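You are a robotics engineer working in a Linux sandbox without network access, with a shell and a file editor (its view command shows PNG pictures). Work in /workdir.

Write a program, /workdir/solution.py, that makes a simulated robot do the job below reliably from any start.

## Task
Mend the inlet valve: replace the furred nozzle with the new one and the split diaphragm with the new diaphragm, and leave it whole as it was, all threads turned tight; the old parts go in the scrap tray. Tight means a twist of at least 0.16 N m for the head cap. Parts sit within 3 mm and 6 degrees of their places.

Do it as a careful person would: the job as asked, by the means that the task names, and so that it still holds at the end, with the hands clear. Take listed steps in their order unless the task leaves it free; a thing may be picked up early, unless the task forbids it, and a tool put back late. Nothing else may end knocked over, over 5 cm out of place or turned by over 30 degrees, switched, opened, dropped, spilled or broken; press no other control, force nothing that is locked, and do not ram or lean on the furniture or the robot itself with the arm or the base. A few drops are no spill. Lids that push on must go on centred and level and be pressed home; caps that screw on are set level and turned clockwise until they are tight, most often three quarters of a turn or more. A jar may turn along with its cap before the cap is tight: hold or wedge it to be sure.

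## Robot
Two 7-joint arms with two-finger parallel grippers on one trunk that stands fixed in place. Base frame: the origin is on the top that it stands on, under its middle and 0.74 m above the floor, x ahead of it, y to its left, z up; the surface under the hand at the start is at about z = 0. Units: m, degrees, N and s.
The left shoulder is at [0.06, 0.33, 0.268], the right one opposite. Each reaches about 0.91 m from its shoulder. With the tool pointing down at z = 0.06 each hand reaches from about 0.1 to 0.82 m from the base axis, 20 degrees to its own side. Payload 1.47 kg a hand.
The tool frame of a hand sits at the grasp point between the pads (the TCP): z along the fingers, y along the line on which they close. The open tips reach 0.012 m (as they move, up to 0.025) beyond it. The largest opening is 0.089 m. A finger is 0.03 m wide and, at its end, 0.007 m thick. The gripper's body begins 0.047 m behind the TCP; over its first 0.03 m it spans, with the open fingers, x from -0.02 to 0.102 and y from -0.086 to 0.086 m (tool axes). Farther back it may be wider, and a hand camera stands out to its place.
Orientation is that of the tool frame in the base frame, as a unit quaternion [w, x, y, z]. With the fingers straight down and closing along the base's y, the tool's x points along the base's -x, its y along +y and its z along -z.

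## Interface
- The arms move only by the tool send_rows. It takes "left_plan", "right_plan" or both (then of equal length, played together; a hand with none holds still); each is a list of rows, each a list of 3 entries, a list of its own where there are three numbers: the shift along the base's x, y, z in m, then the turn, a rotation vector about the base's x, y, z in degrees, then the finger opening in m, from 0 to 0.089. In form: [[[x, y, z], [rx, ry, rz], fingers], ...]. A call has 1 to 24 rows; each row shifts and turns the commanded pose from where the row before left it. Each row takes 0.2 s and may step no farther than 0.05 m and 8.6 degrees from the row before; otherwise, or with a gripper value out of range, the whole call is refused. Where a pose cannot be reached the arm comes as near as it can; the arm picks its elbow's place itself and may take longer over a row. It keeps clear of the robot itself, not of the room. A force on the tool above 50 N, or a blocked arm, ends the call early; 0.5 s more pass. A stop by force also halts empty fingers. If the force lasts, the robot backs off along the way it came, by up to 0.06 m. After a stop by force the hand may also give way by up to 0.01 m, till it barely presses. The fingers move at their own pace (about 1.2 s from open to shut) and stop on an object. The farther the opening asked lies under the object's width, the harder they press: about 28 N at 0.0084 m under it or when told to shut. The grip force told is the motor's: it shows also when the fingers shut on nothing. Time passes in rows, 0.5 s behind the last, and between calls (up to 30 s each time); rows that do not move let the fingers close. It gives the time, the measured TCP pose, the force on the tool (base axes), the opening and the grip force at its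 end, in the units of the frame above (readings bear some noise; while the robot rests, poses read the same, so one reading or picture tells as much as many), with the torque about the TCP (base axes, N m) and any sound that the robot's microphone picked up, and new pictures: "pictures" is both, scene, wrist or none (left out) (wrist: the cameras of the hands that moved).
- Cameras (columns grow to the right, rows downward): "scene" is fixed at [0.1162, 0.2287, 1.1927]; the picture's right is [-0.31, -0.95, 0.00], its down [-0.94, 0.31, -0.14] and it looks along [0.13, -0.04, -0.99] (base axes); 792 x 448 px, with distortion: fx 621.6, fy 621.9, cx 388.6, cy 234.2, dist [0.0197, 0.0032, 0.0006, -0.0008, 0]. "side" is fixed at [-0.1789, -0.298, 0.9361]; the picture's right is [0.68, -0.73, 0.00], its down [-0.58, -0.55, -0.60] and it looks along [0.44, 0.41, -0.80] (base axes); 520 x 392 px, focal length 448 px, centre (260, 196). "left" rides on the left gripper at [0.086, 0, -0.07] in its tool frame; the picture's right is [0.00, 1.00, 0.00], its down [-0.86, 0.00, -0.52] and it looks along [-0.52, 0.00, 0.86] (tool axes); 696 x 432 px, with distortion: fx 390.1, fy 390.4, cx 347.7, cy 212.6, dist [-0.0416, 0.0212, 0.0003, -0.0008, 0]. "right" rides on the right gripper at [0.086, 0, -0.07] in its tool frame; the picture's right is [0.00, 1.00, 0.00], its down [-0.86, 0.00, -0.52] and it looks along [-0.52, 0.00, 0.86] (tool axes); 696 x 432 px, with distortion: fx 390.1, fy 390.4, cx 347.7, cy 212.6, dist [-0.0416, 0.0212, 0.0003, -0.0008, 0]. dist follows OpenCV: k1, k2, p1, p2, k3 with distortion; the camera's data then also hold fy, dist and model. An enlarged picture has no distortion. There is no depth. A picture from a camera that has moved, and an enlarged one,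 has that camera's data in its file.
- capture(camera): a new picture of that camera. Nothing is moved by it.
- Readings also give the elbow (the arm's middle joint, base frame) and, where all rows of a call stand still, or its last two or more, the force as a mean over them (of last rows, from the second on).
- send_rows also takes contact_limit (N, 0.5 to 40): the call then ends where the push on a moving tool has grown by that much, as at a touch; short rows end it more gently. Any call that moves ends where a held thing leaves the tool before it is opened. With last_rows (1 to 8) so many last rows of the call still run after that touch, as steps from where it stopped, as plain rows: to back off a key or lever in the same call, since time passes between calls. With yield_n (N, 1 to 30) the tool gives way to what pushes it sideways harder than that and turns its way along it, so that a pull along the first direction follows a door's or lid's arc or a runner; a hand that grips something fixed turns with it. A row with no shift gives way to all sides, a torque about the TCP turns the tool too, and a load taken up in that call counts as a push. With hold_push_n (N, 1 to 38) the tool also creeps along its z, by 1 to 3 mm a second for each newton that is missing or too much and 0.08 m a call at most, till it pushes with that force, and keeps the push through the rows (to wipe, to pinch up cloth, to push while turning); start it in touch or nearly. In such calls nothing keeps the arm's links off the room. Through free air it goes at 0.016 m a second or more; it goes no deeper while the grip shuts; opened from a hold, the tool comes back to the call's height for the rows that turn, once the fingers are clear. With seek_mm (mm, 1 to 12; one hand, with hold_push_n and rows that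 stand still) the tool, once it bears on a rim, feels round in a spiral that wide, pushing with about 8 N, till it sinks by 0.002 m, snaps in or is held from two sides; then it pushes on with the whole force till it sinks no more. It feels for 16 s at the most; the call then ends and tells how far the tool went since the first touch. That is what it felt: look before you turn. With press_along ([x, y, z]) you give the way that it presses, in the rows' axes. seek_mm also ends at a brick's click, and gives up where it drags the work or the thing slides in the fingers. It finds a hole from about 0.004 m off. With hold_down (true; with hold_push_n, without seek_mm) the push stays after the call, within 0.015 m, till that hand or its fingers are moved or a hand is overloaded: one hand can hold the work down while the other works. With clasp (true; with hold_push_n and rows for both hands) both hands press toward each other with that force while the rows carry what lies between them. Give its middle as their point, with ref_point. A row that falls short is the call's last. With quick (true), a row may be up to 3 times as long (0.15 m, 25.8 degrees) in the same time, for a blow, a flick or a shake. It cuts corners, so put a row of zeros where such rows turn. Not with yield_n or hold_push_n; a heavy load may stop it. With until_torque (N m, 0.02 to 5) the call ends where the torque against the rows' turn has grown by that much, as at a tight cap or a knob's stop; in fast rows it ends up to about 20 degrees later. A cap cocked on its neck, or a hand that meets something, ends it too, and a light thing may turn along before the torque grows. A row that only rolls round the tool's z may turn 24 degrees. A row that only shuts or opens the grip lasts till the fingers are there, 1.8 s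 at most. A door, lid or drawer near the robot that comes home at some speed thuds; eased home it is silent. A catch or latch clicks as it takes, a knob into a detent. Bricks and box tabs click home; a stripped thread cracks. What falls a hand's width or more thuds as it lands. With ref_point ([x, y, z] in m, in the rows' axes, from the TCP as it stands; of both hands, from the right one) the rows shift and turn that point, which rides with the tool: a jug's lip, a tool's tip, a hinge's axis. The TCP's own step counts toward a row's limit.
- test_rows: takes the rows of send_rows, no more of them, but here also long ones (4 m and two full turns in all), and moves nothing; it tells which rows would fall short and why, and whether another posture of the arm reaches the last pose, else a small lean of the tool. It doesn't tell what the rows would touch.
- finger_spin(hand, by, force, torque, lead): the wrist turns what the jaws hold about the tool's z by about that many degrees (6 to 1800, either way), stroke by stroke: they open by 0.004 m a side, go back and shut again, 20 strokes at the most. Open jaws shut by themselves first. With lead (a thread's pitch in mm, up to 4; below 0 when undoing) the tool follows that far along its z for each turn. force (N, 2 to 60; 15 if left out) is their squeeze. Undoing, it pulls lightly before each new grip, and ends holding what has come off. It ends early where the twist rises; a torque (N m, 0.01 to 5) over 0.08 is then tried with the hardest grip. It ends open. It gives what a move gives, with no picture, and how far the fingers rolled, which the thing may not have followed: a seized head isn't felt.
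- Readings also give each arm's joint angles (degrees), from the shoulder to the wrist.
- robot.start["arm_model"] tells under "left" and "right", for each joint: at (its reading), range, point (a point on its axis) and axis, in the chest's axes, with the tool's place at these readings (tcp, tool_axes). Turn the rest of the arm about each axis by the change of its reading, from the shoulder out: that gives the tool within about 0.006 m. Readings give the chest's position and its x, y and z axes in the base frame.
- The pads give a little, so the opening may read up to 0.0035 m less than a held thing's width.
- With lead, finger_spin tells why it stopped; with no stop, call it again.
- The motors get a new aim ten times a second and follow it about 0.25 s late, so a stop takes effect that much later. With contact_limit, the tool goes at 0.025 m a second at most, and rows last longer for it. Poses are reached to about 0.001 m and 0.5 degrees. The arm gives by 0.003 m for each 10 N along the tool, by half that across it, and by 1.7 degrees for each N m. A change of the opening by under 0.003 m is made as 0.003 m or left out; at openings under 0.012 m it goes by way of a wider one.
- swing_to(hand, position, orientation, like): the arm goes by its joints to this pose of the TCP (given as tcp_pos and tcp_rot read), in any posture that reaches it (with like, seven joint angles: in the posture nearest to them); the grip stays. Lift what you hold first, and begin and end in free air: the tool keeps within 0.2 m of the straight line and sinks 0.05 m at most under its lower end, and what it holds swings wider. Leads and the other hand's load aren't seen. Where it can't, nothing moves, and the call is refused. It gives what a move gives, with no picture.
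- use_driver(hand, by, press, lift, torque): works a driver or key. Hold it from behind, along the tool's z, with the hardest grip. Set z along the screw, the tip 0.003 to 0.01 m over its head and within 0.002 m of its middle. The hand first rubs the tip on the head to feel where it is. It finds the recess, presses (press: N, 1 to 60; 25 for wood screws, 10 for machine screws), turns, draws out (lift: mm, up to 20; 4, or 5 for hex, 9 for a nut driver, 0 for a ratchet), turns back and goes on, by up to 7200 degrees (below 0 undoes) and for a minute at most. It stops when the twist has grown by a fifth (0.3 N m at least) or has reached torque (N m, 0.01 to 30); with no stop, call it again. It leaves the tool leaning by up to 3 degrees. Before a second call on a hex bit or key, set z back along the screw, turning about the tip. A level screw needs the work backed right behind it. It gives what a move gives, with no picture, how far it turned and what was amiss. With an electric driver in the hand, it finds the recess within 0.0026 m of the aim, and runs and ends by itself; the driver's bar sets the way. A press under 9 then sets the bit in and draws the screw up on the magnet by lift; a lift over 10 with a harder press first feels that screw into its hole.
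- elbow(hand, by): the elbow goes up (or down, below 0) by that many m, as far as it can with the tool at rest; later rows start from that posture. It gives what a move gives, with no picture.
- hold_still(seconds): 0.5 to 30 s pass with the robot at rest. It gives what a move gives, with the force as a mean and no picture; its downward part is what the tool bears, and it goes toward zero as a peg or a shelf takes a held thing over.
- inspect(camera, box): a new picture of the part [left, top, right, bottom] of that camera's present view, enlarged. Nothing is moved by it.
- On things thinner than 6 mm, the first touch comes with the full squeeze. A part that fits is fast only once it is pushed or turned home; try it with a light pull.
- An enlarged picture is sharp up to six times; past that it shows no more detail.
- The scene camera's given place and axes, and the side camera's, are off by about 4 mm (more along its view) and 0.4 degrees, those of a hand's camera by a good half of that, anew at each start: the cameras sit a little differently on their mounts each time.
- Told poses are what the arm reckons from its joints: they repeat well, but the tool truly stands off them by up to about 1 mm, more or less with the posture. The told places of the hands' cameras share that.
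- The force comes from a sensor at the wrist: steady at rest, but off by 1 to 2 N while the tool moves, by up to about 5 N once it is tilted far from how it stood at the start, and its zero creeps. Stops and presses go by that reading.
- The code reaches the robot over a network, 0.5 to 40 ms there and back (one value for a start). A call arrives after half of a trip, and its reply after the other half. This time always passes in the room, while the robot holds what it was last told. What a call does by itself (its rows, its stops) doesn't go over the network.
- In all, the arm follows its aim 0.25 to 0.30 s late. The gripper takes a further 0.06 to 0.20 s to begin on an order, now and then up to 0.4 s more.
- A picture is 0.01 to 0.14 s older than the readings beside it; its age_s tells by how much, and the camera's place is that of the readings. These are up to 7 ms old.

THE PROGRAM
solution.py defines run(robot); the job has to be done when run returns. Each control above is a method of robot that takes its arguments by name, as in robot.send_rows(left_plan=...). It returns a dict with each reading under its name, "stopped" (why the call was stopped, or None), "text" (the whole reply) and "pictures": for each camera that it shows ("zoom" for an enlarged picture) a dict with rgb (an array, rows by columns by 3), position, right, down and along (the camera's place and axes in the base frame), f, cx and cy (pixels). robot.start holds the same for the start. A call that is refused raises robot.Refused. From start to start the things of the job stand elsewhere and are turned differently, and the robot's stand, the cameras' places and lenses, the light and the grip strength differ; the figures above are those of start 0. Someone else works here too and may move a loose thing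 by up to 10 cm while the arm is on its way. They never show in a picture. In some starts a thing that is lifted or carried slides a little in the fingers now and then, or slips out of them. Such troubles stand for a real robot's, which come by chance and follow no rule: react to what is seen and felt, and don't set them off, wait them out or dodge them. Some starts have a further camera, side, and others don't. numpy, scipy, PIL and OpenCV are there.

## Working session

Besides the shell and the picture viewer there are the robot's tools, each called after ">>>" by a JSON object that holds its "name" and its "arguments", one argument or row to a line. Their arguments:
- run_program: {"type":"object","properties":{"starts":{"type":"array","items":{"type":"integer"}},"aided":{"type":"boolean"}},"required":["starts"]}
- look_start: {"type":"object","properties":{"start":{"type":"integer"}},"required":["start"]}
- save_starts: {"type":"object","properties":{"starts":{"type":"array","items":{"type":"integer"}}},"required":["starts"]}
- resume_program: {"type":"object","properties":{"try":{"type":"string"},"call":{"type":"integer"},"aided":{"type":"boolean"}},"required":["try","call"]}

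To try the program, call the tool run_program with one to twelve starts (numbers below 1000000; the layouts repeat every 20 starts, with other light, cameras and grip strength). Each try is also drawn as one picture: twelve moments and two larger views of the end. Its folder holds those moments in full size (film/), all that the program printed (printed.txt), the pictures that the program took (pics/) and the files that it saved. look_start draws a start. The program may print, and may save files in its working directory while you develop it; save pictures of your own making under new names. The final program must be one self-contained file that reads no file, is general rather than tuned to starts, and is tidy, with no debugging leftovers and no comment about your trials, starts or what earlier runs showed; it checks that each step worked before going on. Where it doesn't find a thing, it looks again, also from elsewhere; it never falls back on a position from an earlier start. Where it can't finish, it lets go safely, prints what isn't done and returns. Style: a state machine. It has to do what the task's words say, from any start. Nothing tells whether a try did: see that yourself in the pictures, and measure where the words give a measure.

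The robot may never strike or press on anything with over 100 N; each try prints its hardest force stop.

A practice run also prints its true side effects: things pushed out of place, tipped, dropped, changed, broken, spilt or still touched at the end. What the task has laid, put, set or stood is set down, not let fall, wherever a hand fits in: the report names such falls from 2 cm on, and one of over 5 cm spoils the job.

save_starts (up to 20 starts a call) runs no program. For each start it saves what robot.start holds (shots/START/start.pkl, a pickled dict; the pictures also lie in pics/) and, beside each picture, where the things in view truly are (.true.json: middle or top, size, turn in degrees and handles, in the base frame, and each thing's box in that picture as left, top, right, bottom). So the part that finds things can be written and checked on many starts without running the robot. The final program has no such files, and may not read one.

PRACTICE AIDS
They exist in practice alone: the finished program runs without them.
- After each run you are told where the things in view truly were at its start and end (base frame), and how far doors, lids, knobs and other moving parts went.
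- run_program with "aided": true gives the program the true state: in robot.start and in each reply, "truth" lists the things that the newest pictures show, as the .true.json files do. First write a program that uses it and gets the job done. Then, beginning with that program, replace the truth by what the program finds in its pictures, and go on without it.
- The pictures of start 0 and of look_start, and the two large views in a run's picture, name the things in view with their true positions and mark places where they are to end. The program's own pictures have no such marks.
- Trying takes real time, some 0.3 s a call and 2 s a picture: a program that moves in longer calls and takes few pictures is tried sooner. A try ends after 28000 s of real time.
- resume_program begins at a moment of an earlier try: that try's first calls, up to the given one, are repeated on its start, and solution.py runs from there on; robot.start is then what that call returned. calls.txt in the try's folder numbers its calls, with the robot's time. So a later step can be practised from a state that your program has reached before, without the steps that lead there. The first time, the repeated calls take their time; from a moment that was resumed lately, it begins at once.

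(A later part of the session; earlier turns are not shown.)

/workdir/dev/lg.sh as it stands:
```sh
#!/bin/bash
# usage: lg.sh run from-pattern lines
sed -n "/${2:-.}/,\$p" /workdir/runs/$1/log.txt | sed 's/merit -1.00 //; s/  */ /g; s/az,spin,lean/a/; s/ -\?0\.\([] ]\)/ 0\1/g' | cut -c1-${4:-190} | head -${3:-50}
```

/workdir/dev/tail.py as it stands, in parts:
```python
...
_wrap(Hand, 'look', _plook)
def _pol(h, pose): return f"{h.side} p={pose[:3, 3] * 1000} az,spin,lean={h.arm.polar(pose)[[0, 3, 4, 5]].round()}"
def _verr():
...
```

View /tmp/a.png

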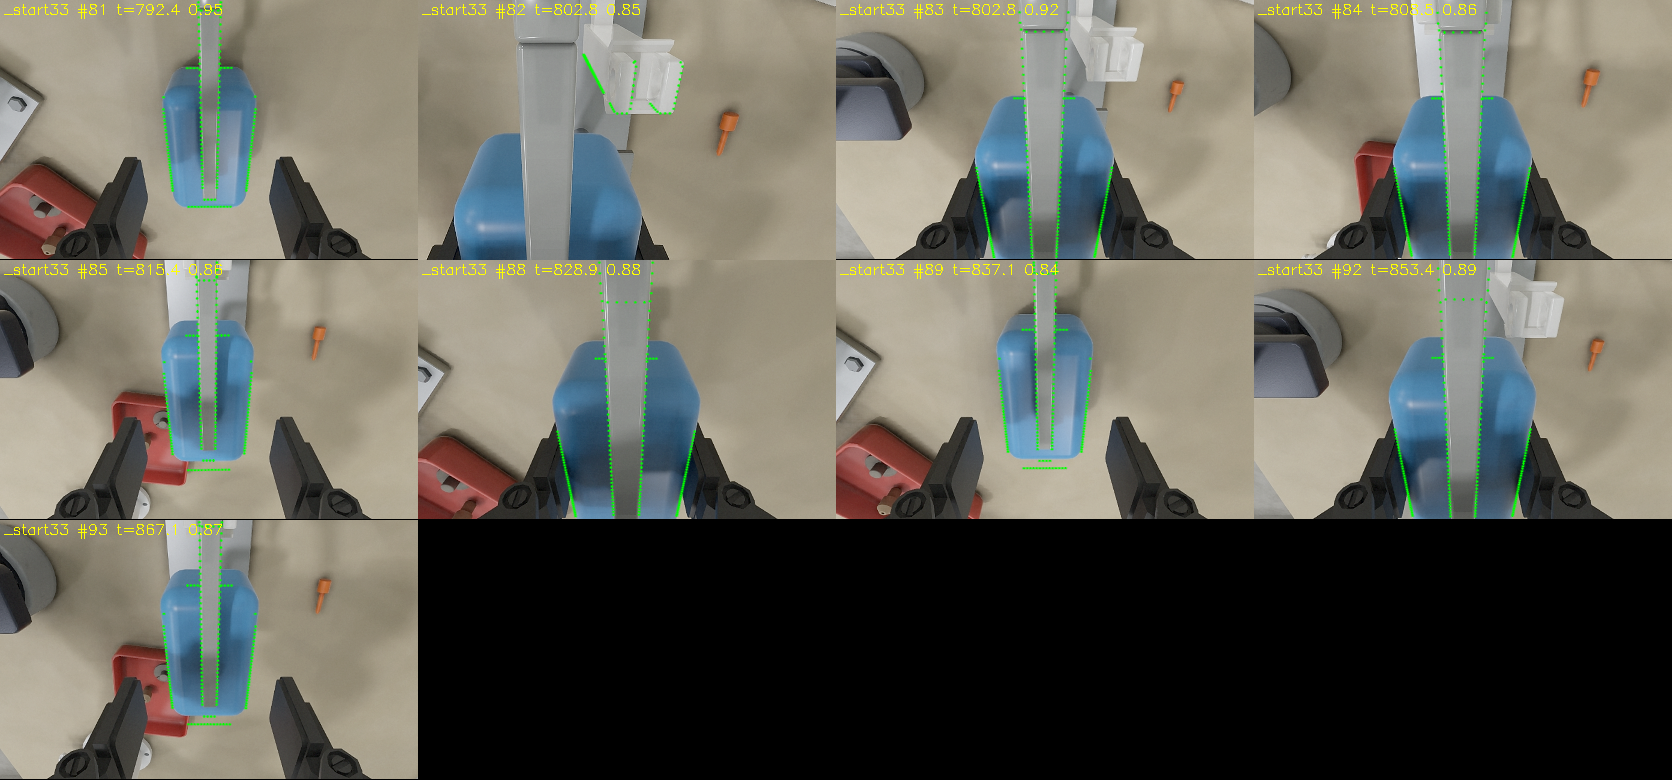

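```bash
cd /workdir; sed -n '500,509p' runs/019_start33/calls.txt | cut -c1-420; ls runs/019_start33; for r in 018_start21 019_start40 019_start48; do echo == $r; grep -n -B7 -A14 -m1 'slipped' runs/$r/log.txt | sed 's/merit -1.00 //; s/  */ /g; s/az,spin,lean/a/' | cut -c1-200; done
```

```text
500 805.0 s send_rows
501 807.5 s send_rows
502 808.5 s hold_still
503 808.5 s capture
504 811.7 s send_rows
505 812.8 s send_rows
506 814.4 s send_rows
507 815.4 s hold_still
508 815.4 s capture
509 816.2 s test_rows
calls.txt
film
film.png
fits.pkl
keys.pkl
log.txt
pics
printed.txt
snaps.pkl
solution.py
== 018_start21
77- 424.5 c271 58s choose seat ring right p=[ 580.8 -322.4 30.4] a=[ 1. -1. 0. 0.] hold [ 0. 0. 19.4] pitch 0
78- 432.0 c275 59s sight_loose seat ring #58 sup 0.90 share 1.00 merit 0.65 moved [ 0.3 -0.2 0. 0. 0. 0. ] err [0.1 0.4 0. ] tilt 0/0 yaw -60.0|0/-151.0
79- 436.9 c278 59s closed seat ring w=38.9 F=[-0.1 -0.1 0.5]
80- 438.1 c279 59s place right p=[279.9 -25.2 152.4] a=[54. 6. 0. 0.]
81- 442.9 c281 59s STOP stopped in row 22 (right hand): the held thing left the tool; the commanded pose is now the measured one
82- 442.9 c281 59s SOUND heard thud
83- 442.9 c281 59s last fit #58 sup 0.90 share 1.00 merit 0.65 moved [ 0.3 -0.2 0. 0. 0. 0. ]
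84: 442.9 c281 59s PRINT Could not fit the seat ring: the seat ring slipped out of the fingers.
85- 442.9 c281 59s == FIND seat ring
86- 445.6 c285 59s seated seat ring False #59 sup 0.23 merit 0.23 host 0.89/0.66 off [-0.5 2.1] [-0.1 1.9] err [-92.2 134.7 122. ] tilt 0/0 yaw -0.2|0/179.0 (old 1)
87- 445.6 c285 59s examine seat ring [315.4 -48.7 191.3]
88- 453.6 c293 59s examined seat ring False #60 sup 0.89 share 0.66 moved [ 0.3 -0.2 0. 0. 0. 0. ] err [-56.6 109.3 180.3] tilt 0/0 yaw -7.3|172/179.0 (old 1)
89- 459.6 c297 60s examine seat ring [ 373.4 -162.2 11. ]
90- 467.8 c305 64s examined seat ring True #66 sup 0.88 share 1.00 merit 0.74 moved [ 1. -0.1 -7.5 -0.6 -0.5 0. ] err [-0.7 0.1 0. ] tilt 0/0 yaw -0.0|0/179.0
91- 467.8 c305 64s == FIT seat ring
92- 467.8 c305 66s choose seat ring right p=[ 374.3 -157.9 30.4] a=[ 29. -29. 0. 0.] hold [-3. 0. 19.4] pitch 0
93- 478.3 c309 67s sight_loose seat ring #67 sup 0.84 share 1.00 merit 0.63 moved [-0.2 -0. 0. 0. 0. -0. ] err [-0.9 0. 0. ] tilt 0/0 yaw -0.0|0/179.0
94- 483.3 c312 67s closed seat ring w=38.9 F=[-0.1 -0.2 1. ]
95- 484.4 c313 67s place right p=[281.4 -22.6 152.4] a=[54. 6. -0. -0.]
96- 489.3 c317 67s sight_seat seat ring #68 sup 0.74 share 0.93 moved [ 0.2 -0. 0. 0. 0. 0. ] valve err [ 0.1 -0.2] yaw -0.19
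97- 489.3 c318 67s sight_load seat ring #69 sup 0.71 share 1.00 moved [ 0.1 0.2 -0. 0. 0.1 0. ] err [ 0. -0.4 -0. ] tilt 0/0 yaw 59.7|-43/-122.0 
98- 497.9 c321 67s feel True left [ 0.3 -0.1 3.1] F [-0.1 -0.1 1. ] right p=[281.9 -22.7 152.5] a=[54. 6. 0. -0.]
== 019_start40
68- 432.9 c260 63s choose new nozzle left p=[487.9 208.6 40.1] a=[-16. -74. 14. 4.] hold [ 1. 0. 27.3] pitch 15
69- 450.4 c267 64s sight_loose new nozzle #53 sup 0.91 share 1.00 merit 0.91 moved [-0.3 0.9 0. 0. 0. 0. ] err [-0.4 -0.4 -0.5] tilt 0/0 yaw 0.0|0/-126.0
70- 455.3 c270 64s closed new nozzle w=15.7 F=[ 0. -0.8 -0.3]
71- 456.4 c271 64s place left p=[332.1 171.2 153.1] a=[-30. -30. 7. 13.]
72- 458.2 c273 64s STOP stopped in row 6 (left hand): the held thing left the tool; the commanded pose is now the measured one
73- 458.2 c273 64s SOUND heard thud
74- 458.2 c273 64s last fit #53 sup 0.91 share 1.00 merit 0.91 moved [-0.3 0.9 0. 0. 0. 0. ]
75: 458.2 c273 64s PRINT Could not fit the new nozzle: the new nozzle slipped out of the fingers.
76- 458.2 c273 64s == FIND new nozzle
77- 462.6 c277 64s examine new nozzle [477.7 195.7 8. ]
78- 471.8 c285 67s examined new nozzle True #59 sup 0.39 share 1.00 merit 0.39 moved [-1. -2.8 -2.7 17.1 0.9 0. ] err [-0.2 -1.1 -0. ] tilt 89/90 yaw -123.8|-116/154.0
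79- 471.8 c285 67s == FIT new nozzle
80- 471.8 c285 67s choose new nozzle None
81- 471.8 c285 68s choose new nozzle None
82- 471.8 c285 69s choose new nozzle left p=[471.4 184.6 28.7] a=[-19. -96. -1. 0.] hold [-13. 0. 20.4] pitch 90
83- 481.3 c289 69s sight_loose new nozzle #60 sup 0.89 share 1.00 merit 0.89 moved [ 0.4 0.7 0. 0. 0. -0.2] err [ 0.1 -0.4 -0. ] tilt 89/90 yaw -124.0|-116/154.0
84- 486.2 c292 69s closed new nozzle w=15.7 F=[ 0.1 -0.2 0.3]
85- 487.3 c293 70s place left p=[208.5 613.2 28.4] a=[62. -2. 0. -0.]
86- 496.4 c298 70s sight_load new nozzle #61 sup 0.83 share 1.00 moved [-0.2 0. 0.4 0. 0.3 0. ] err [0.5 0. 0.2] tilt 90/91 yaw 170.8|60/-37.0 
87- 500.8 c300 70s feel True left [-0.2 0.2 4.6] F [ 0.1 -0.3 0.3] left p=[208.3 613.4 29. ] a=[62. -2. 0. 0.]
88- 504.7 c304 70s sight_loose new nozzle #62 sup 0.85 share 1.00 merit 0.85 moved [-0.2 -0.4 0. 0. 0. -0.2] err [ 0.8 -0.4 0. ] tilt 90/90 yaw 59.8|60/-30.0
89- 504.7 c304 71s choose new nozzle None
== 019_start48
59- 387.6 c245 48s choose furred nozzle right p=[181.1 -24.3 156.8] a=[68. -8. 4. 30.] hold [14. 0. 26.9] pitch 30
60- 396.1 c249 48s sight_seat furred nozzle #49 sup 0.59 share 0.97 moved [-0.8 -0.2 0. 0. 0. 0. ] valve err [-0.3 -0.7] yaw 0.14
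61- 400.9 c252 48s closed furred nozzle w=16.0 F=[-0.2 0.4 -0.3]
62- 402.7 c253 48s place right p=[ 209.9 -313.8 47.8] a=[ 6. -6. 3. 30.]
63- 405.4 c255 48s STOP stopped in row 11 (right hand): the held thing left the tool; the commanded pose is now the measured one
64- 405.4 c255 48s SOUND heard thud
65- 405.4 c255 48s last fit #49 sup 0.59 share 0.97 moved [-0.8 -0.2 0. 0. 0. 0. ]
66: 405.4 c255 48s PRINT Could not put the furred nozzle in the scrap tray: the furred nozzle slipped out of the fingers.
67- 405.4 c255 48s == FIND furred nozzle
68- 408.1 c259 48s examine furred nozzle [ 358.2 -175.5 8. ]
69- 415.7 c267 52s examined furred nozzle True #55 sup 0.26 share 1.00 merit 0.20 moved [-1.5 1.1 -2.4 -5.8 -6.5 0. ] err [0.3 0.5 0.3] tilt 91/90 yaw 28.8|-178/-88.0
70- 415.7 c267 52s == SCRAP furred nozzle
71- 415.7 c267 54s choose furred nozzle left p=[ 363.3 -173.6 30.3] a=[-59. 61. 14. -8.] hold [-5.1 0. 21.4] pitch 75
72- 440.4 c274 54s sight_loose furred nozzle #56 sup 0.75 share 1.00 merit 0.43 moved [-1.1 -0.5 0. 0. 0. 0.6] err [-0.8 -0. 0.3] tilt 91/90 yaw 29.3|-177/-88.0
73- 445.4 c277 54s closed furred nozzle w=16.0 F=[-0.2 -0.4 1.2]
74- 446.5 c278 54s place left p=[ 208.7 -313.2 34. ] a=[-77. 2. -0. -15.]
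75- 446.5 c279 54s SHORT left hand would fall short row 10, 11, 12 (row 10: the arm would meet the other arm; short by 0.011 m and 4.0 degrees; no clear posture reaches the last pose from here; it doe
76- 446.5 c279 54s cannot left p=[ 208.7 -313.2 69. ] a=[-77. 2. -0. -15.]
77- 446.5 c279 54s last fit #56 sup 0.75 share 1.00 merit 0.43 moved [-1.1 -0.5 0. 0. 0. 0.6]
78- 446.5 c279 54s PRINT Could not put the furred nozzle in the scrap tray: the left hand cannot reach its goal.
79- 446.5 c279 54s == PUT_ASIDE furred nozzle
80- 446.5 c279 54s last fit #56 sup 0.75 share 1.00 merit 0.43 moved [-1.1 -0.5 0. 0. 0. 0.6]
```

```bash
cd /workdir; grep -h "sight_load" runs/01[6-9]*/log.txt | wc -l; grep "CHANGED" runs/01[6-9]*/log.txt | sed 's/merit -1.00 //; s/  */ /g; s/runs.//; s/.log.txt//; s/ -\?0\.\([] ]\)/ 0\1/g; s/yaw [^ ]*//g' | cut -c1-210; echo; grep -h -A3 " seek " runs/01[89]*/log.txt | grep -E "seek|seated" | sed 's/  */ /g' | cut -c1-150 | head -40
```

```text
343
017_start24: 119.7 c58 41s sight_load pivot pin #45 sup 0.87 share 1.00 moved [ 0.1 -0.2 0.5 0 4.7 0 ] err [ 0.9 -1. -0.2] tilt 85/93  | CHANGED from err [ 1.1 -1.2 0.5] tilt 90/93 
017_start24: 508.6 c313 68s sight_load new diaphragm #77 sup 0.71 share 0.48 moved [-0. -0.4 0.3 0 5. 0 ] err [-1.4 -0.3 -0.3] tilt 5/0  | CHANGED from err [-1.1 -0.5 0 ] tilt 0/0 
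017_start25: 125.7 c60 40s sight_load pivot pin #42 sup 0.88 share 1.00 moved [ 0.2 -0.1 1. 0 2. 0 ] err [-0.9 -1.8 -1.3] tilt 88/93  | CHANGED from err [-1. -1.8 0.2] tilt 90/93 
017_start25: 356.0 c210 60s sight_load split diaphragm #53 sup 0.87 share 0.62 moved [-0.2 -0.1 4.2 0 -0.5 0 ] err [-0.2 1.3 -0.2] tilt 0/0  | CHANGED from err [-0.2 1.1 4. ] tilt 0/0 
017_start25: 384.6 c228 64s sight_load seat ring #56 sup 0.66 share 1.00 moved [0. 0 1.5 0 1.1 0 ] err [-0.9 0.1 -0.8] tilt 1/0  | CHANGED from err [-0.9 0.4 0.8] tilt 0/0 
017_start25:1084.6 c686 120s sight_load head cap #134 sup 0.75 share 1.00 moved [-0.5 0 5.5 0 0.1 0 ] err [ 0 -0.3 1.6] tilt 0/0  | CHANGED from err [-0.4 -1.1 7. ] tilt 0/0 
018_start20: 130.7 c65 35s sight_load pivot pin #33 sup 0.87 share 1.00 moved [-0. -0.1 0 0. 4.6 0 ] err [-0.9 -0.4 -0.9] tilt 85/92  | CHANGED from err [-0.9 0 -0.6] tilt 90/92 
018_start20: 168.7 c86 37s sight_load float arm #36 sup 0.88 share 0.49 moved [ 0.3 -0.1 -1.3 0 -0.3 0 ] err [-1.1 0 1. ] tilt 1/0  | CHANGED from err [-0.8 -0.4 -0.2] tilt 0/0 
018_start21: 110.3 c58 36s sight_load pivot pin #33 sup 0.87 share 1.00 moved [0.2 0.1 0.7 0 3.6 0 ] err [-1.3 -1. -1.6] tilt 86/92  | CHANGED from err [-1.8 -0.8 -0.6] tilt 90/92 
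018_start21: 353.9 c224 53s sight_load seat ring #47 sup 0.62 share 1.00 moved [ 0.2 0 -2.5 0 1.2 0 ] err [-1.1 0.8 -1. ] tilt 1/0  | CHANGED from err [-1.4 0.6 -3.5] tilt 0/0 
018_start23: 120.5 c59 39s sight_load pivot pin #33 sup 0.90 share 1.00 moved [0.2 0.1 0.7 0 2.9 0 ] err [-0.6 0.9 -0.4] tilt 87/93  | CHANGED from err [-1.1 0.7 0.5] tilt 90/93 
018_start23: 348.4 c217 53s sight_load split diaphragm #44 sup 0.87 share 0.49 moved [-0.1 0.4 0 0. 7.4 0 ] err [-1.2 0.6 -0.5] tilt 7/0  | CHANGED from err [-1.3 0.9 -0.5] tilt 0/0 
018_start23: 500.8 c319 68s sight_load new diaphragm #66 sup 0.73 share 0.41 moved [ 0.1 -0.3 -0.1 0 5.3 0 ] err [-1.4 0.6 -0.8] tilt 6/1  | CHANGED from err [-1.2 0.4 -0.9] tilt 0/1 
018_start26: 346.7 c209 57s sight_load split diaphragm #44 sup 0.64 share 0.53 moved [ 0 -0.3 -0.3 0 7. 0 ] err [0.2 0.6 0.1] tilt 7/1  | CHANGED from err [ 0.3 0.3 -0.2] tilt 0/1 
018_start26: 805.5 c487 102s sight_load float arm #85 sup 0.86 share 0.50 moved [ 0.2 0.1 -2.5 0 1.8 0 ] err [-0.4 -0.9 3. ] tilt 2/0  | CHANGED from err [-0.5 -1.1 0.4] tilt 0/0 
018_start26: 853.2 c512 103s sight_load float arm #90 sup 0.85 share 0.50 moved [-0. -0.1 -2.6 0 2.1 0 ] err [-0.4 -0.3 3.3] tilt 2/0  | CHANGED from err [-0.5 -0.1 0.8] tilt 0/0 
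018_start26: 876.5 c531 103s sight_load float arm #94 sup 0.83 share 0.50 moved [ 0.1 -0.2 -2.4 0 2. 0 ] err [-0.8 -0.3 2.6] tilt 2/0  | CHANGED from err [-0.6 -0.5 0.1] tilt 0/0 
018_start27: 132.6 c63 37s sight_load pivot pin #34 sup 0.86 share 1.00 moved [0.1 0.1 0.8 0 4.3 0 ] err [-0.5 -0.6 -0.3] tilt 86/93  | CHANGED from err [-0.4 -0.9 0.5] tilt 90/93 
018_start27: 635.7 c408 80s sight_load new diaphragm #82 sup 0.62 share 0.52 moved [ 0 -0.4 -0.4 0 7. 0 ] err [-0. -0.2 -1.2] tilt 7/1  | CHANGED from err [-0.3 -0.4 -1.6] tilt 0/1 
018_start27: 877.0 c566 87s sight_load float arm #93 sup 0.84 share 0.51 moved [ 0 0.1 -2.4 0 1.7 0 ] err [ 0.2 -0.3 2.3] tilt 2/0  | CHANGED from err [ 0.1 -0.3 -0.1] tilt 0/0 
018_start27: 926.3 c590 89s sight_load float arm #98 sup 0.92 share 0.51 moved [ 0.2 0 -2.4 0 1.6 0 ] err [-0.6 0.1 2.7] tilt 2/0  | CHANGED from err [-0.5 0.3 0.5] tilt 0/0 
018_start29: 112.6 c58 35s sight_load pivot pin #33 sup 0.90 share 1.00 moved [ 0.3 -0.1 0.5 0 3.2 0 ] err [-0.9 -0.4 -0.5] tilt 87/93  | CHANGED from err [-0.7 -0.8 0.1] tilt 90/93 
018_start29: 137.2 c76 37s sight_load float arm #36 sup 0.91 share 0.62 moved [ 0 -0. 1.1 0 3.1 0 ] err [ 0.3 -0.4 2.5] tilt 3/1  | CHANGED from err [ 0.1 -0.7 3.8] tilt 0/1 
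018_start29: 357.0 c224 53s sight_load seat ring #47 sup 0.68 share 1.00 moved [-0. 0 -2.3 0 -3.9 0 ] err [ 0.3 -0.4 -0.3] tilt 4/0  | CHANGED from err [ 0.2 0 -2.4] tilt 0/0 
018_start29: 504.9 c312 72s sight_load new diaphragm #65 sup 0.61 share 0.49 moved [-0. 0.1 0 0. -8.1 0 ] err [ 0.2 -0.1 0.2] tilt 8/0  | CHANGED from err [ 0.2 -0.1 0.2] tilt 0/0 
018_start29: 510.6 c316 72s sight_load new diaphragm #66 sup 0.79 share 0.44 moved [-0. 0.5 -0.1 0 4.7 0 ] err [-1.1 0.5 0 ] tilt 4/8  | CHANGED from err [-0.6 0.7 0 ] tilt 0/8 
018_start31: 118.8 c59 36s sight_load pivot pin #35 sup 0.90 share 1.00 moved [0. 0.1 0.1 0 4.4 0 ] err [-1.4 -0.9 -0.1] tilt 85/93  | CHANGED from err [-1. -0.4 0.5] tilt 90/93 
018_start31: 548.2 c351 71s sight_load new diaphragm #77 sup 0.72 share 0.52 moved [-0. -0.3 -0.3 0 6.3 0 ] err [-0.4 0 0. ] tilt 6/1  | CHANGED from err [-0.1 -0.2 -0.3] tilt 0/1 
018_start31: 572.3 c369 72s sight_load new diaphragm #81 sup 0.68 share 0.52 moved [-0.1 -0.4 0.1 0 5.8 0 ] err [-0.4 0.1 -0.7] tilt 6/0  | CHANGED from err [-0.3 -0.2 -0.4] tilt 0/0 
018_start31: 596.6 c389 73s sight_load new diaphragm #85 sup 0.70 share 0.54 moved [-0. 0.4 1.1 0 6.4 0 ] err [-0.3 -1.1 -1.4] tilt 6/1  | CHANGED from err [-0.6 -0.9 -0.3] tilt 0/1 
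018_start37: 130.0 c66 37s sight_load pivot pin #33 sup 0.87 share 1.00 moved [0.2 0.1 0.5 0 4.3 0 ] err [-1.1 0.1 -1. ] tilt 86/93  | CHANGED from err [-1.1 -0.1 -0.2] tilt 90/93 
018_start37: 168.0 c87 38s sight_load float arm #36 sup 0.87 share 0.51 moved [ 0.1 0.1 -2.9 0 1.9 0 ] err [ 0.1 -0.2 2.9] tilt 2/0  | CHANGED from err [ 0 -0.4 -0.1] tilt 0/0 
018_start37: 521.2 c315 64s sight_load new diaphragm #65 sup 0.77 share 0.49 moved [ 0.1 -0.3 0.1 0 6.6 0 ] err [ 0.2 -0.2 0 ] tilt 7/2  | CHANGED from err [ 0.4 -0.4 0.1] tilt 0/2 
018_start37: 543.3 c333 66s sight_load new diaphragm #69 sup 0.76 share 0.50 moved [-0.1 -0.4 0.3 0 7.3 0 ] err [-0.3 -0.2 0.2] tilt 7/1  | CHANGED from err [ 0.3 -0.4 0.5] tilt 0/1 
018_start37: 564.9 c352 67s sight_load new diaphragm #73 sup 0.80 share 0.50 moved [ 0.1 -0.2 0.8 0 5.9 0 ] err [-0.4 -0.3 -0.6] tilt 6/1  | CHANGED from err [-0.2 -0.5 0.2] tilt 0/1 
018_start37: 808.6 c513 77s sight_load float arm #84 sup 0.88 share 0.50 moved [ 0.4 0.1 -2.1 0 0.6 0 ] err [-0.1 0.6 2.3] tilt 1/0  | CHANGED from err [-0.2 0.1 0.2] tilt 0/0 
018_start38: 504.4 c311 72s sight_load new diaphragm #66 sup 0.82 share 0.87 moved [-0.4 0 2.1 0 0.1 0 ] err [-1.7 1.9 -2.3] tilt 1/1  | CHANGED from err [-0.9 1.5 -0.4] tilt 0/1 
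019_start30: 114.5 c61 32s sight_load pivot pin #33 sup 0.88 share 1.00 moved [0.1 0.1 0.8 0 4.6 0 ] err [-0.6 0.1 0.1] tilt 85/93  | CHANGED from err [-0.8 0.3 0.7] tilt 90/93 
019_start30: 343.9 c215 50s sight_load split diaphragm #44 sup 0.72 share 0.73 moved [-0.2 0.3 -0.9 0 -4.3 0 ] err [-0.9 0.3 0.4] tilt 4/0  | CHANGED from err [-0.6 0.2 -0.5] tilt 0/0 
019_start30: 508.0 c317 67s sight_load new diaphragm #65 sup 0.73 share 0.40 moved [ 0.1 0.6 0 0. 5.4 0 ] err [-0.7 -0.7 -0.5] tilt 6/1  | CHANGED from err [-0.5 -0.1 -0.5] tilt 0/1 
019_start32: 316.9 c190 42s sight_load head cap #40 sup 0.78 share 0.95 moved [-0.1 0.1 4.6 0 2.1 0 ] err [-0.4 -0.4 1.8] tilt 2/2  | CHANGED from err [ 0 -0.1 5.6] tilt 0/2 
019_start32: 345.6 c209 44s sight_load split diaphragm #44 sup 0.71 share 0.80 moved [-0.2 -0.2 -1. 0 -4.5 0 ] err [-0.4 0.1 -0.1] tilt 5/2  | CHANGED from err [-0.2 -0.1 -1.1] tilt 0/2 
019_start32: 376.1 c227 48s sight_load seat ring #47 sup 0.58 share 0.99 moved [ 0.1 0.1 -5.1 0 0.9 0 ] err [-1.6 -0.3 -1.4] tilt 1/0  | CHANGED from err [-1.2 0.1 -6. ] tilt 0/0 
019_start32: 513.3 c315 58s sight_load new diaphragm #66 sup 0.70 share 0.51 moved [-0.1 -0.3 -0.5 0 8.3 0 ] err [0.1 0.1 0.7] tilt 8/1  | CHANGED from err [-0.1 -0.1 0.2] tilt 0/1 
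019_start33: 116.6 c61 32s sight_load pivot pin #33 sup 0.86 share 1.00 moved [0.1 0.1 0.2 0 4.8 0 ] err [ 0.7 1.7 -0.9] tilt 85/93  | CHANGED from err [ 0.8 2.1 -0.5] tilt 90/93 
019_start33: 554.0 c337 68s sight_load new diaphragm #71 sup 0.74 share 0.85 moved [-0.2 -0.1 0.8 0 4. 0 ] err [-0.6 0.8 -0.8] tilt 4/1  | CHANGED from err [-0.6 0.5 0 ] tilt 0/1 
019_start33:1151.5 c681 107s sight_load pivot pin #125 sup 0.78 share 1.00 moved [ 0.1 -0.3 8.8 0 5. 0 ] err [11.3 0.3 -8.2] tilt 95/83  | CHANGED from err [11.4 0.5 0.6] tilt 90/83 
019_start33:1197.8 c693 108s sight_load pivot pin #127 sup 0.64 share 1.00 moved [0.1 0.4 3.5 0 2.4 0 ] err [ -3.7 15.7 -10.5] tilt 93/80  | CHANGED from err [-2.9 16.4 -6.3] tilt 90/80 
019_start33:1250.3 c726 112s sight_load float arm #136 sup 0.83 share 0.55 moved [ 0 -0.1 -3.8 0 1.9 0 ] err [-11.9 -6.2 0.4] tilt 1/1  | CHANGED from err [-11.8 -6.1 -3.1] tilt 1/1 
019_start33:1271.4 c745 113s sight_load float arm #140 sup 0.89 share 0.60 moved [-0. 0 6.9 0 -2.2 0 ] err [ 0.1 -10.6 1.3] tilt 2/2  | CHANGED from err [ 0.1 -10.6 8.1] tilt 0/2 
019_start33:1532.9 c862 142s sight_load pivot pin #183 sup 0.85 share 1.00 moved [ 0.2 0 4.2 0 -0.8 0 ] err [ 0.7 3.7 -2.3] tilt 91/88  | CHANGED from err [0.5 4. 1.6] tilt 90/88 
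019_start34: 117.5 c60 34s sight_load pivot pin #33 sup 0.88 share 1.00 moved [ 0 -0.2 0.1 0 5.2 0 ] err [-0.4 0.7 0.1] tilt 85/93  | CHANGED from err [-0.8 0.4 0.4] tilt 90/93 
019_start34: 355.5 c214 48s sight_load split diaphragm #44 sup 0.75 share 0.55 moved [-0.1 -0.1 0.7 0 6.6 0 ] err [-0.5 0.5 -0.7] tilt 7/0  | CHANGED from err [-0.4 0.4 0 ] tilt 0/0 
019_start34: 524.6 c318 60s sight_load new diaphragm #66 sup 0.72 share 0.46 moved [-0.1 -0.3 -0.4 0 7. 0 ] err [ 0.3 0.3 -0.4] tilt 7/2  | CHANGED from err [ 0 0.1 -0.8] tilt 0/2 
019_start35: 124.8 c60 32s sight_load pivot pin #33 sup 0.90 share 1.00 moved [0.1 0.1 0.7 0 4.1 0 ] err [-0.8 0.2 -1.1] tilt 86/92  | CHANGED from err [-0.1 0.6 0.6] tilt 90/92 
019_start35: 533.9 c323 67s sight_load new diaphragm #66 sup 0.76 share 0.46 moved [-0. 0.4 -0.5 0 5.9 0 ] err [ 0.2 -0.1 -0.8] tilt 6/1  | CHANGED from err [ 0.4 0.1 -1.3] tilt 0/1 
019_start36: 111.8 c60 31s sight_load pivot pin #33 sup 0.90 share 1.00 moved [0.1 0.1 0.4 0 4.6 0 ] err [-1.3 0.4 -0.2] tilt 85/93  | CHANGED from err [-1.8 0.6 0 ] tilt 90/93 
019_start36: 527.3 c328 58s sight_load new diaphragm #66 sup 0.79 share 0.49 moved [ 0.1 -0.2 0.3 0 6.1 0 ] err [-0.3 0.7 -1.3] tilt 6/1  | CHANGED from err [-0.5 0.7 -1. ] tilt 0/1 
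019_start36: 566.5 c349 65s sight_load head cap #72 sup 0.74 share 0.92 moved [ 0.1 0 4.4 0 2.5 0 ] err [ 0 -0.7 0.6] tilt 3/3  | CHANGED from err [ 0 -0.9 5. ] tilt 0/3 
019_start40: 363.4 c216 53s sight_load split diaphragm #44 sup 0.66 share 0.40 moved [-0. -0.4 0.4 0 4.4 0 ] err [-0.6 -0.1 -0.3] tilt 5/0  | CHANGED from err [-0.6 -0.5 0 ] tilt 0/0 
019_start42: 114.2 c60 31s sight_load pivot pin #34 sup 0.87 share 1.00 moved [ 0.1 0 -0. 0 5.2 0 ] err [ 0.1 -0.2 0 ] tilt 85/93  | CHANGED from err [-0.2 -0.1 -0.2] tilt 90/93 
019_start42: 322.1 c194 44s sight_load head cap #41 sup 0.78 share 0.97 moved [-0. 0 4.6 0 1.3 0 ] err [-0.3 0.3 0.4] tilt 1/1  | CHANGED from err [-0.2 0.1 5.2] tilt 1/1 
019_start42: 361.2 c216 47s sight_load split diaphragm #45 sup 0.82 share 0.83 moved [ 0.1 -0.1 -0.5 0 4.7 0 ] err [0.4 0.4 0.3] tilt 4/0  | CHANGED from err [ 0.3 0.3 -0.2] tilt 0/0 
019_start47: 535.9 c333 66s sight_load new diaphragm #71 sup 0.55 share 0.47 moved [-0. -0.4 -2.6 0 -2.9 0 ] err [1.8 1.6 1.2] tilt 3/1  | CHANGED from err [ 2.5 1.8 -1.1] tilt 0/1 
019_start48: 124.3 c64 29s sight_load pivot pin #33 sup 0.86 share 1.00 moved [ 0.1 0.1 -1.1 0 4.4 0 ] err [ 0.4 -1.2 -0.1] tilt 85/93  | CHANGED from err [ 0.1 -0.9 -1.5] tilt 90/93 
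019_start49: 124.3 c64 30s sight_load pivot pin #34 sup 0.88 share 0.93 moved [ 0.1 0.1 -0.1 0 4.4 0 ] err [ 0.5 -0.9 -0.5] tilt 86/92  | CHANGED from err [ 0.3 -1.1 -0.4] tilt 90/92 
019_start49: 149.3 c82 32s sight_load float arm #37 sup 0.85 share 0.52 moved [ 0 0.1 -1.8 0 -0.5 0 ] err [ 0.6 -0.2 0.5] tilt 1/0  | CHANGED from err [ 0.6 -0.3 -1. ] tilt 0/0 
019_start49: 344.1 c220 46s sight_load split diaphragm #45 sup 0.80 share 0.49 moved [0.1 0.3 0.9 0 6.3 0 ] err [-0.5 -0.4 -1. ] tilt 6/0  | CHANGED from err [-0.7 -0.1 -0.1] tilt 0/0 
019_start59: 138.2 c66 31s sight_load pivot pin #34 sup 0.88 share 1.00 moved [0.2 0.2 0.8 0 4.7 0 ] err [ 0 -0.5 -0.7] tilt 85/93  | CHANGED from err [-0.3 -1. 0.1] tilt 90/93 
019_start59: 531.7 c330 60s sight_load new diaphragm #70 sup 0.66 share 0.60 moved [-0.1 0.1 3.2 0 0.4 0 ] err [-3.3 -0.9 -3.4] tilt 0/0  | CHANGED from err [-3.3 -0.7 -0.3] tilt 0/0 
019_start59: 555.5 c349 61s sight_load new diaphragm #74 sup 0.75 share 0.49 moved [ 0.1 -0.1 -0.2 0 6.6 0 ] err [-0.1 0 0.3] tilt 6/1  | CHANGED from err [-0.1 -0.1 0.1] tilt 0/1 

 487.7 c290 62s seek [331.3 169.7 153.4] F [ 0.9 1.1 -0.3] 
 491.7 c294 62s seated new nozzle True #57 sup 0.95 merit 0.95 host 0.61/0.72 off [-1. 0.6] [-1.1 0.5] err [-0.3 -0.1 -0.5] tilt 0/0 yaw -0.2|0/-95.0
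 443.8 c280 62s seek [328.6 74.8 152.7] F [-0.1 -0.2 0.3] 
 447.7 c284 63s seated new nozzle True #57 sup 0.92 merit 0.92 host 0.81/0.78 off [ 0. -0.1] [ 0.3 -0.2] err [-0.9 -1. -0.5] tilt 0/0 yaw -0.3|0/-37.0
 461.0 c273 67s seek [327.7 174.5 152.4] F [0.2 1.3 1. ] 
 464.9 c277 67s seated new nozzle True #57 sup 0.94 merit 0.94 host 0.68/0.78 off [-1. -0.1] [-0.9 -0. ] err [-1.5 -0.5 -0.5] tilt 0/0 yaw 0.4|0/140.0
 510.8 c298 70s seek [326.3 169. 151.5] F [-0.4 0.2 0.3] 
 514.7 c302 70s seated seat ring True #63 sup 0.95 merit 0.95 host 0.78/0.74 off [ 0.6 -0.1] [-0.3 -0.7] err [-0.5 0.3 0. ] tilt 0/0 yaw 0.4|0/-91.0
 830.0 c492 102s seek [326.5 26.4 150. ] F [-3.4 -3.5 14.6] 
 838.4 c500 102s seated float arm True SUSPECT #87 sup 0.97 merit 0.97 host 0.45/0.31 off [-3.6 -0.6] [-4.3 0.1] err [-0.5 -0.1 0.1] tilt 0/0 yaw -92.
 890.4 c536 104s seek [328.4 27.7 152.5] F [-1.3 -0.3 0.2] 
 894.3 c540 104s seated float arm True #96 sup 0.98 merit 0.98 host 0.67/0.28 off [-2. -0.9] [-2.1 -0.9] err [-0.1 -0.6 0.1] tilt 0/0 yaw -90.4|0/-91.
 902.1 c571 88s seek [334.5 -78.1 149.7] F [11.5 -4.9 0.7] 
 908.3 c577 88s seated float arm True SUSPECT #95 sup 0.97 merit 0.97 host 0.00/0.00 off [ 3. -0.9] [ 3. -0.9] err [-0. -1.2 0.1] tilt 0/0 yaw -87.6|0
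 528.0 c317 72s seek [227.4 -23. 173.8] F [ 0.5 -1.1 7.3] 
 534.5 c323 72s seated new diaphragm True #67 sup 0.93 merit 0.93 host 0.94/0.65 off [-0.9 -0.1] [-1.8 0.3] err [-0.4 -0.2 -0.5] tilt 0/0 yaw -0.1|0/1
 784.4 c480 88s seek [ 229.1 -173.2 153. ] F [-0.1 0.2 1.2] 
 788.5 c484 88s seated float arm True #79 sup 0.97 merit 0.97 host 0.67/0.26 off [-0.6 -0.9] [-0.8 -0.7] err [-0.4 -1.1 0.1] tilt 0/0 yaw -90.5|0/-91.
 494.2 c313 67s seek [279.7 24.4 152.6] F [ 0. -0.1 0.3] 
 498.2 c317 67s seated new nozzle True #68 sup 0.95 merit 0.95 host 0.77/0.78 off [-0.3 -0.1] [-0.4 -0.3] err [-0.4 -0.6 -0.5] tilt 0/0 yaw -0.1|0/33.
 443.6 c271 53s seek [329.1 -25.6 152.3] F [-0.6 -0.2 1.6] 
 447.4 c275 53s seated new nozzle True #57 sup 0.88 merit 0.88 host 0.78/0.78 off [-0.4 0. ] [-0.6 -0.1] err [-0.5 -0.8 -0.5] tilt 0/0 yaw 0.1|0/-72.0
 811.7 c504 88s seek [230.3 -21.3 157.4] F [ 0.1 -0.4 1.4] 
 815.4 c508 88s seated float arm True SUSPECT #85 sup 0.86 merit 0.86 host 0.65/0.34 off [ 0.1 -3.8] [-0.1 -3.2] err [ 0.3 -10.5 -1.9] tilt 0/1 yaw -8
 921.6 c573 93s seek [184.7 63.7 196.9] F [-6.9 -0.8 -2. ] 
 938.4 c574 93s seek [188.5 61.7 199.2] F [-9.7 1.1 0. ] 
 955.1 c575 93s seek [192.8 60.6 201.3] F [-6.4 -1.8 -4.4] 
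 971.8 c576 93s seek [199.6 56.5 205.6] F [-5.6 4.9 0.5] 
 977.8 c582 94s seated pivot pin False #99 sup 0.20 merit 0.00 host 0.65/0.82 off [1.1 3.2] [2.5 3.8] err [ 86.1 2.6 170. ] tilt 90/90 yaw 0.5|0/-92.0
1123.4 c673 107s seek [185.7 63.4 194.9] F [-5.3 3. 0.4] 
1140.2 c674 107s seek [190. 65.2 200.8] F [-8.3 0.5 -2.7] 
1145.9 c675 107s seek [190.6 66.6 201.1] F [-0.4 -0.4 -1.8] 
1166.0 c686 108s seek [189.6 65.9 199.2] F [-1. 0.6 -1.3] 
1183.1 c687 108s seek [193.5 64.3 201.7] F [-8.4 1.6 -1.6] 
1188.8 c688 108s seek [194. 65.7 202.7] F [-0.1 -0.1 -1.8] 
1337.6 c772 116s seek [184.9 64.2 200.1] F [-6.9 -2.2 -2.8] 
1354.3 c773 116s seek [188.7 60.2 202.7] F [-8.5 5.7 -1.3] 
1371.0 c774 116s seek [197. 65.8 204.6] F [-6.2 -0.4 -0.6] 
1381.5 c775 116s seek [202.6 65.1 197.9] F [-0.6 0.4 -1.8] 
1385.1 c779 117s seated pivot pin True #147 sup 0.40 merit 0.39 host 0.48/0.59 off [0.1 1. ] [-1.3 0.7] err [ 8.3 -0.4 1. ] tilt 90/90 yaw -1.5|-1/88.
```

```bash
cd /workdir; dev/lg.sh 019_start59 'FIT new dia' 22 210; echo; dev/lg.sh 019_start47 'FIT new dia' 36 210; dev/lg.sh 019_start32 'PUT_ASIDE seat' 8 210
```

```text
 491.1 c299 57s == FIT new diaphragm
 491.1 c299 58s choose new diaphragm right p=[132.6 9.7 40. ] a=[ 78. -19. 21. -5.] hold [16.1 0 24.5] pitch 45
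 495.9 c303 58s sight_loose new diaphragm #64 sup 0.89 share 1.00 merit 0.89 moved [0.4 0.1 0 0. 0 0. ] err [ 0.1 -0.3 0.8] tilt 47/47 yaw -91.3|-100/163.0
 501.3 c306 58s closed new diaphragm w=10.4 F=[ 0.2 -0.2 -0.2]
 502.4 c307 58s place right p=[233.4 -70.4 176.1] a=[56. -2. 2. 45.]
 506.8 c311 58s sight_seat new diaphragm #65 sup 0.81 share 0.79 moved [-0.8 -0.2 0 0. 0 0. ] valve err [-0.9 -0.5] yaw 0.02
 506.8 c312 58s sight_load new diaphragm #66 sup 0.70 share 0.96 moved [-0.1 -0.4 0 0. 0 0. ] err [-0.2 -0.2 0.8] tilt 0/1 yaw -90.0|-78/162.0 
 511.4 c314 58s feel True left [0.7 0 4.5] F [0.3 0.1 0.3] right p=[233.3 -70.6 177.6] a=[56. -2. 2. 45.]
 515.3 c318 59s seated new diaphragm True SUSPECT #67 sup 0.71 merit 0.71 host 0.72/0.81 off [-1.9 -2.8] [-1.4 -3.2] err [-2.3 -2.6 -1.5] tilt 0/4 yaw 0.0|0/161.0
 515.3 c318 59s last fit #68 sup 0.72 share 0.81 moved [ 0.5 -0.4 0 0. 0 0. ]
 515.3 c318 59s PRINT Could not fit the new diaphragm: the new diaphragm does not sit right.
 515.3 c318 59s == PUT_ASIDE new diaphragm
 515.3 c318 59s choose new diaphragm right p=[227.7 -78.6 170.9] a=[56. 4. 0 0.] hold [-0. 0 23.4] pitch 0
 519.1 c322 59s sight_seat new diaphragm #69 sup 0.74 share 0.94 moved [ 0.6 -0.1 0 0. 0 0. ] valve err [-0.2 -0.6] yaw 0.02
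 524.1 c325 59s closed new diaphragm w=10.0 F=[-0.2 -0.2 -0.1]
 525.4 c326 60s place right p=[ 538. -364. 29.9] a=[-4. 4. 0 0.]
 531.7 c330 60s sight_load new diaphragm #70 sup 0.66 share 0.60 moved [-0.1 0.1 3.2 0 0.4 0 ] err [-3.3 -0.9 -3.4] tilt 0/0 yaw -60.0|129/101.0 | CHANGED from err [-3.3 -0.7 -0.3] tilt 0/0 yaw -60.0|52/101.0
 536.6 c332 60s feel True left [-0.9 -0.5 0.8] F [-0.1 -0.1 0.2] right p=[ 537.3 -364.3 29.8] a=[-4. 4. 0 1.]
 540.5 c336 60s sight_loose new diaphragm #71 sup 0.81 share 1.00 merit 0.81 moved [ 2.1 -0.1 0 0. 0 0. ] err [-0.9 -0.1 -0.5] tilt 0/0 yaw -60.0|0/101.0
 540.5 c336 60s == FIT new diaphragm
 540.5 c336 60s choose new diaphragm right p=[ 540.1 -364.1 29.9] a=[-4. 4. 0 0.] hold [ 0 0. 23.4] pitch 0
 542.9 c340 60s sight_loose new diaphragm #72 sup 0.81 share 1.00 merit 0.81 moved [-0.1 -0.2 0 0. 0 0. ] err [-1. -0.3 -0.5] tilt 0/0 yaw -60.0|0/101.0

 479.0 c298 62s == FIT new diaphragm
 479.0 c298 63s choose new diaphragm left p=[206. 274.8 42.4] a=[-21. -5. 2. 21.] hold [16.3 0 22.7] pitch 60
 496.5 c305 64s sight_loose new diaphragm #65 sup 0.84 share 1.00 merit 0.76 moved [-0.2 -0.1 0 0. 0 0.3] err [ 0.2 -0.4 0.4] tilt 39/38 yaw 150.1|155/-88.0
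 502.4 c308 64s closed new diaphragm w=10.4 F=[-0.3 -0.1 0.4]
 503.5 c309 64s place left p=[340.1 79. 172.9] a=[-42. 60. -52. 30.]
 508.1 c313 64s sight_seat new diaphragm #66 sup 0.80 share 0.78 moved [-0.9 -1.6 0 0. 0 0. ] valve err [-1.7 -1.3] yaw -0.03
 508.1 c314 64s sight_load new diaphragm #67 sup 0.53 share 0.97 moved [-0.1 -0.1 0.2 0 0.5 0 ] err [ 0.7 0 0.6] tilt 0/2 yaw -165.0|108/-36.0 
 512.2 c316 64s feel True left [-0.2 -0.1 6.5] F [-1.5 0.8 1.7] left p=[339. 77.3 176.4] a=[-42. 60. -52. 29.]
 516.1 c320 65s seated new diaphragm True SUSPECT #68 sup 0.46 merit 0.46 host 0.66/0.86 off [-0.3 -2.4] [ 1. -1.5] err [ 1.3 -1.7 -1.5] tilt 0/8 yaw -0.0|0/-36.0
 516.1 c320 65s last fit #69 sup 0.66 share 0.86 moved [1.3 1. 0 0. 0 0. ]
 516.1 c320 65s PRINT Could not fit the new diaphragm: the new diaphragm does not sit right.
 516.1 c320 65s == PUT_ASIDE new diaphragm
 516.1 c320 65s choose new diaphragm left p=[329.3 72.3 170.9] a=[-44. -1. 0 0.] hold [ 0 0. 23.4] pitch 0
 520.9 c324 65s sight_seat new diaphragm #70 sup 0.64 share 0.91 moved [1.6 1.2 0 0. 0 0. ] valve err [-0.1 -0.1] yaw -0.03
 526.4 c327 65s closed new diaphragm w=10.4 F=[-0.4 0.1 0.6]
 527.7 c328 66s place left p=[160. 602. 29.9] a=[70. 5. 0 -0.]
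 535.9 c333 66s sight_load new diaphragm #71 sup 0.55 share 0.47 moved [-0. -0.4 -2.6 0 -2.9 0 ] err [1.8 1.6 1.2] tilt 3/1 yaw 120.1|78/84.0 | CHANGED from err [ 2.5 1.8 -1.1] tilt 0/1 yaw 120.0|153/84.0
 539.9 c335 66s feel True left [0.7 0.5 6.3] F [-0.1 0.2 0.8] left p=[161. 601.6 29.9] a=[70. 5. 0 -3.]
 544.2 c339 66s sight_loose new diaphragm #72 sup 0.87 share 1.00 merit 0.87 moved [-0.8 -1.7 0 0. 0 0. ] err [ 0.2 -0.7 -0.5] tilt 0/0 yaw 120.0|0/85.0
 544.2 c339 66s == FIT new diaphragm
 544.2 c339 66s choose new diaphragm left p=[159.2 600.3 29.9] a=[70. 5. 0 0.] hold [ 0 -0. 23.4] pitch 0
 546.6 c343 67s sight_loose new diaphragm #73 sup 0.83 share 1.00 merit 0.83 moved [0.3 0.1 0 0. 0 0. ] err [ 0.4 -0.6 -0.5] tilt 0/0 yaw 120.0|0/85.0
 551.5 c346 67s closed new diaphragm w=10.4 F=[-0.5 0.1 0.6]
 552.6 c347 67s place left p=[329.9 75. 170.9] a=[-43. -2. 0 -0.]
 560.9 c352 67s sight_seat new diaphragm #74 sup 0.88 share 0.81 moved [0.4 0.8 0 0. 0 0. ] valve err [0.3 0.7] yaw -0.03
 560.9 c353 67s sight_load new diaphragm #75 sup 0.72 share 0.51 moved [-0.2 0.2 0.3 0 -0.1 0 ] err [-0.3 0.4 -0.9] tilt 0/0 yaw 0.3|-153/-36.0 
 566.1 c355 67s feel True left [-0. -0.8 2.5] F [-0.8 0.2 0.7] left p=[330.3 75. 170.4] a=[-43. -1. 0 0.]
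 570.0 c359 68s seated new diaphragm True SUSPECT #77 sup 0.91 merit 0.90 host 0.90/0.66 off [-11.6 7.2] [-0.2 -0.3] err [ -0.8 0.4 -141.5] tilt 0/0 yaw -0.0|0/-36.0
 570.0 c359 68s last fit #78 sup 0.90 share 0.66 moved [ 0.4 -1.1 0 2.7 4.7 0 ]
 570.0 c359 68s PRINT Could not fit the new diaphragm: the new diaphragm does not sit right.
 570.0 c359 68s == PUT_ASIDE new diaphragm
 570.0 c359 68s choose new diaphragm left p=[330.9 74.5 170.9] a=[-43. -2. 0 0.] hold [ 0 0. 23.4] pitch 0
 573.0 c363 69s sight_seat new diaphragm #79 sup 0.90 share 1.00 moved [ 0.1 -0.1 0 0. 0 0. ] valve err [0.5 0.6] yaw -0.03
 578.3 c366 69s closed new diaphragm w=10.0 F=[-0.6 0.1 0.5]
 579.6 c367 69s place left p=[160. 602. 29.9] a=[70. 5. 0 -0.]
 587.8 c372 69s sight_load new diaphragm #80 sup 0.70 share 0.50 moved [-0.2 0.3 0.2 0 0.3 0 ] err [-0.1 -0.5 -0.3] tilt 0/0 yaw 119.8|-164/84.0 
 354.1 c215 44s == PUT_ASIDE seat ring
 354.1 c215 47s choose seat ring right p=[330.2 -25.5 152.4] a=[48. -3. 0 0.] hold [-0. 0 19.4] pitch 0
 362.5 c219 47s sight_seat seat ring #46 sup 0.82 share 0.96 moved [ 0 -0.3 0 0. 0 0. ] valve err [ 0.2 -0.8] yaw 0.11
 367.4 c222 47s closed seat ring w=38.8 F=[-0.2 0.1 0.2]
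 369.4 c223 47s place right p=[ 559. -427. 30.4] a=[-11. -4. 0 -0.]
 376.1 c227 48s sight_load seat ring #47 sup 0.58 share 0.99 moved [ 0.1 0.1 -5.1 0 0.9 0 ] err [-1.6 -0.3 -1.4] tilt 1/0 yaw -59.8|176/-151.0 | CHANGED from err [-1.2 0.1 -6. ] tilt 0/0 yaw -59.8|-156/-151.0
 381.1 c229 48s feel True left [-0.3 0.2 3.4] F [-0.1 0.1 0.6] right p=[ 559.3 -426.6 25.2] a=[-11. -4. 0 0.]
 384.9 c233 48s sight_loose seat ring #48 sup 0.90 share 1.00 merit 0.90 moved [ 1. 0.5 0 0. 0 -0. ] err [ 0 -0.5 0 ] tilt 0/0 yaw -60.0|0/-151.0
```

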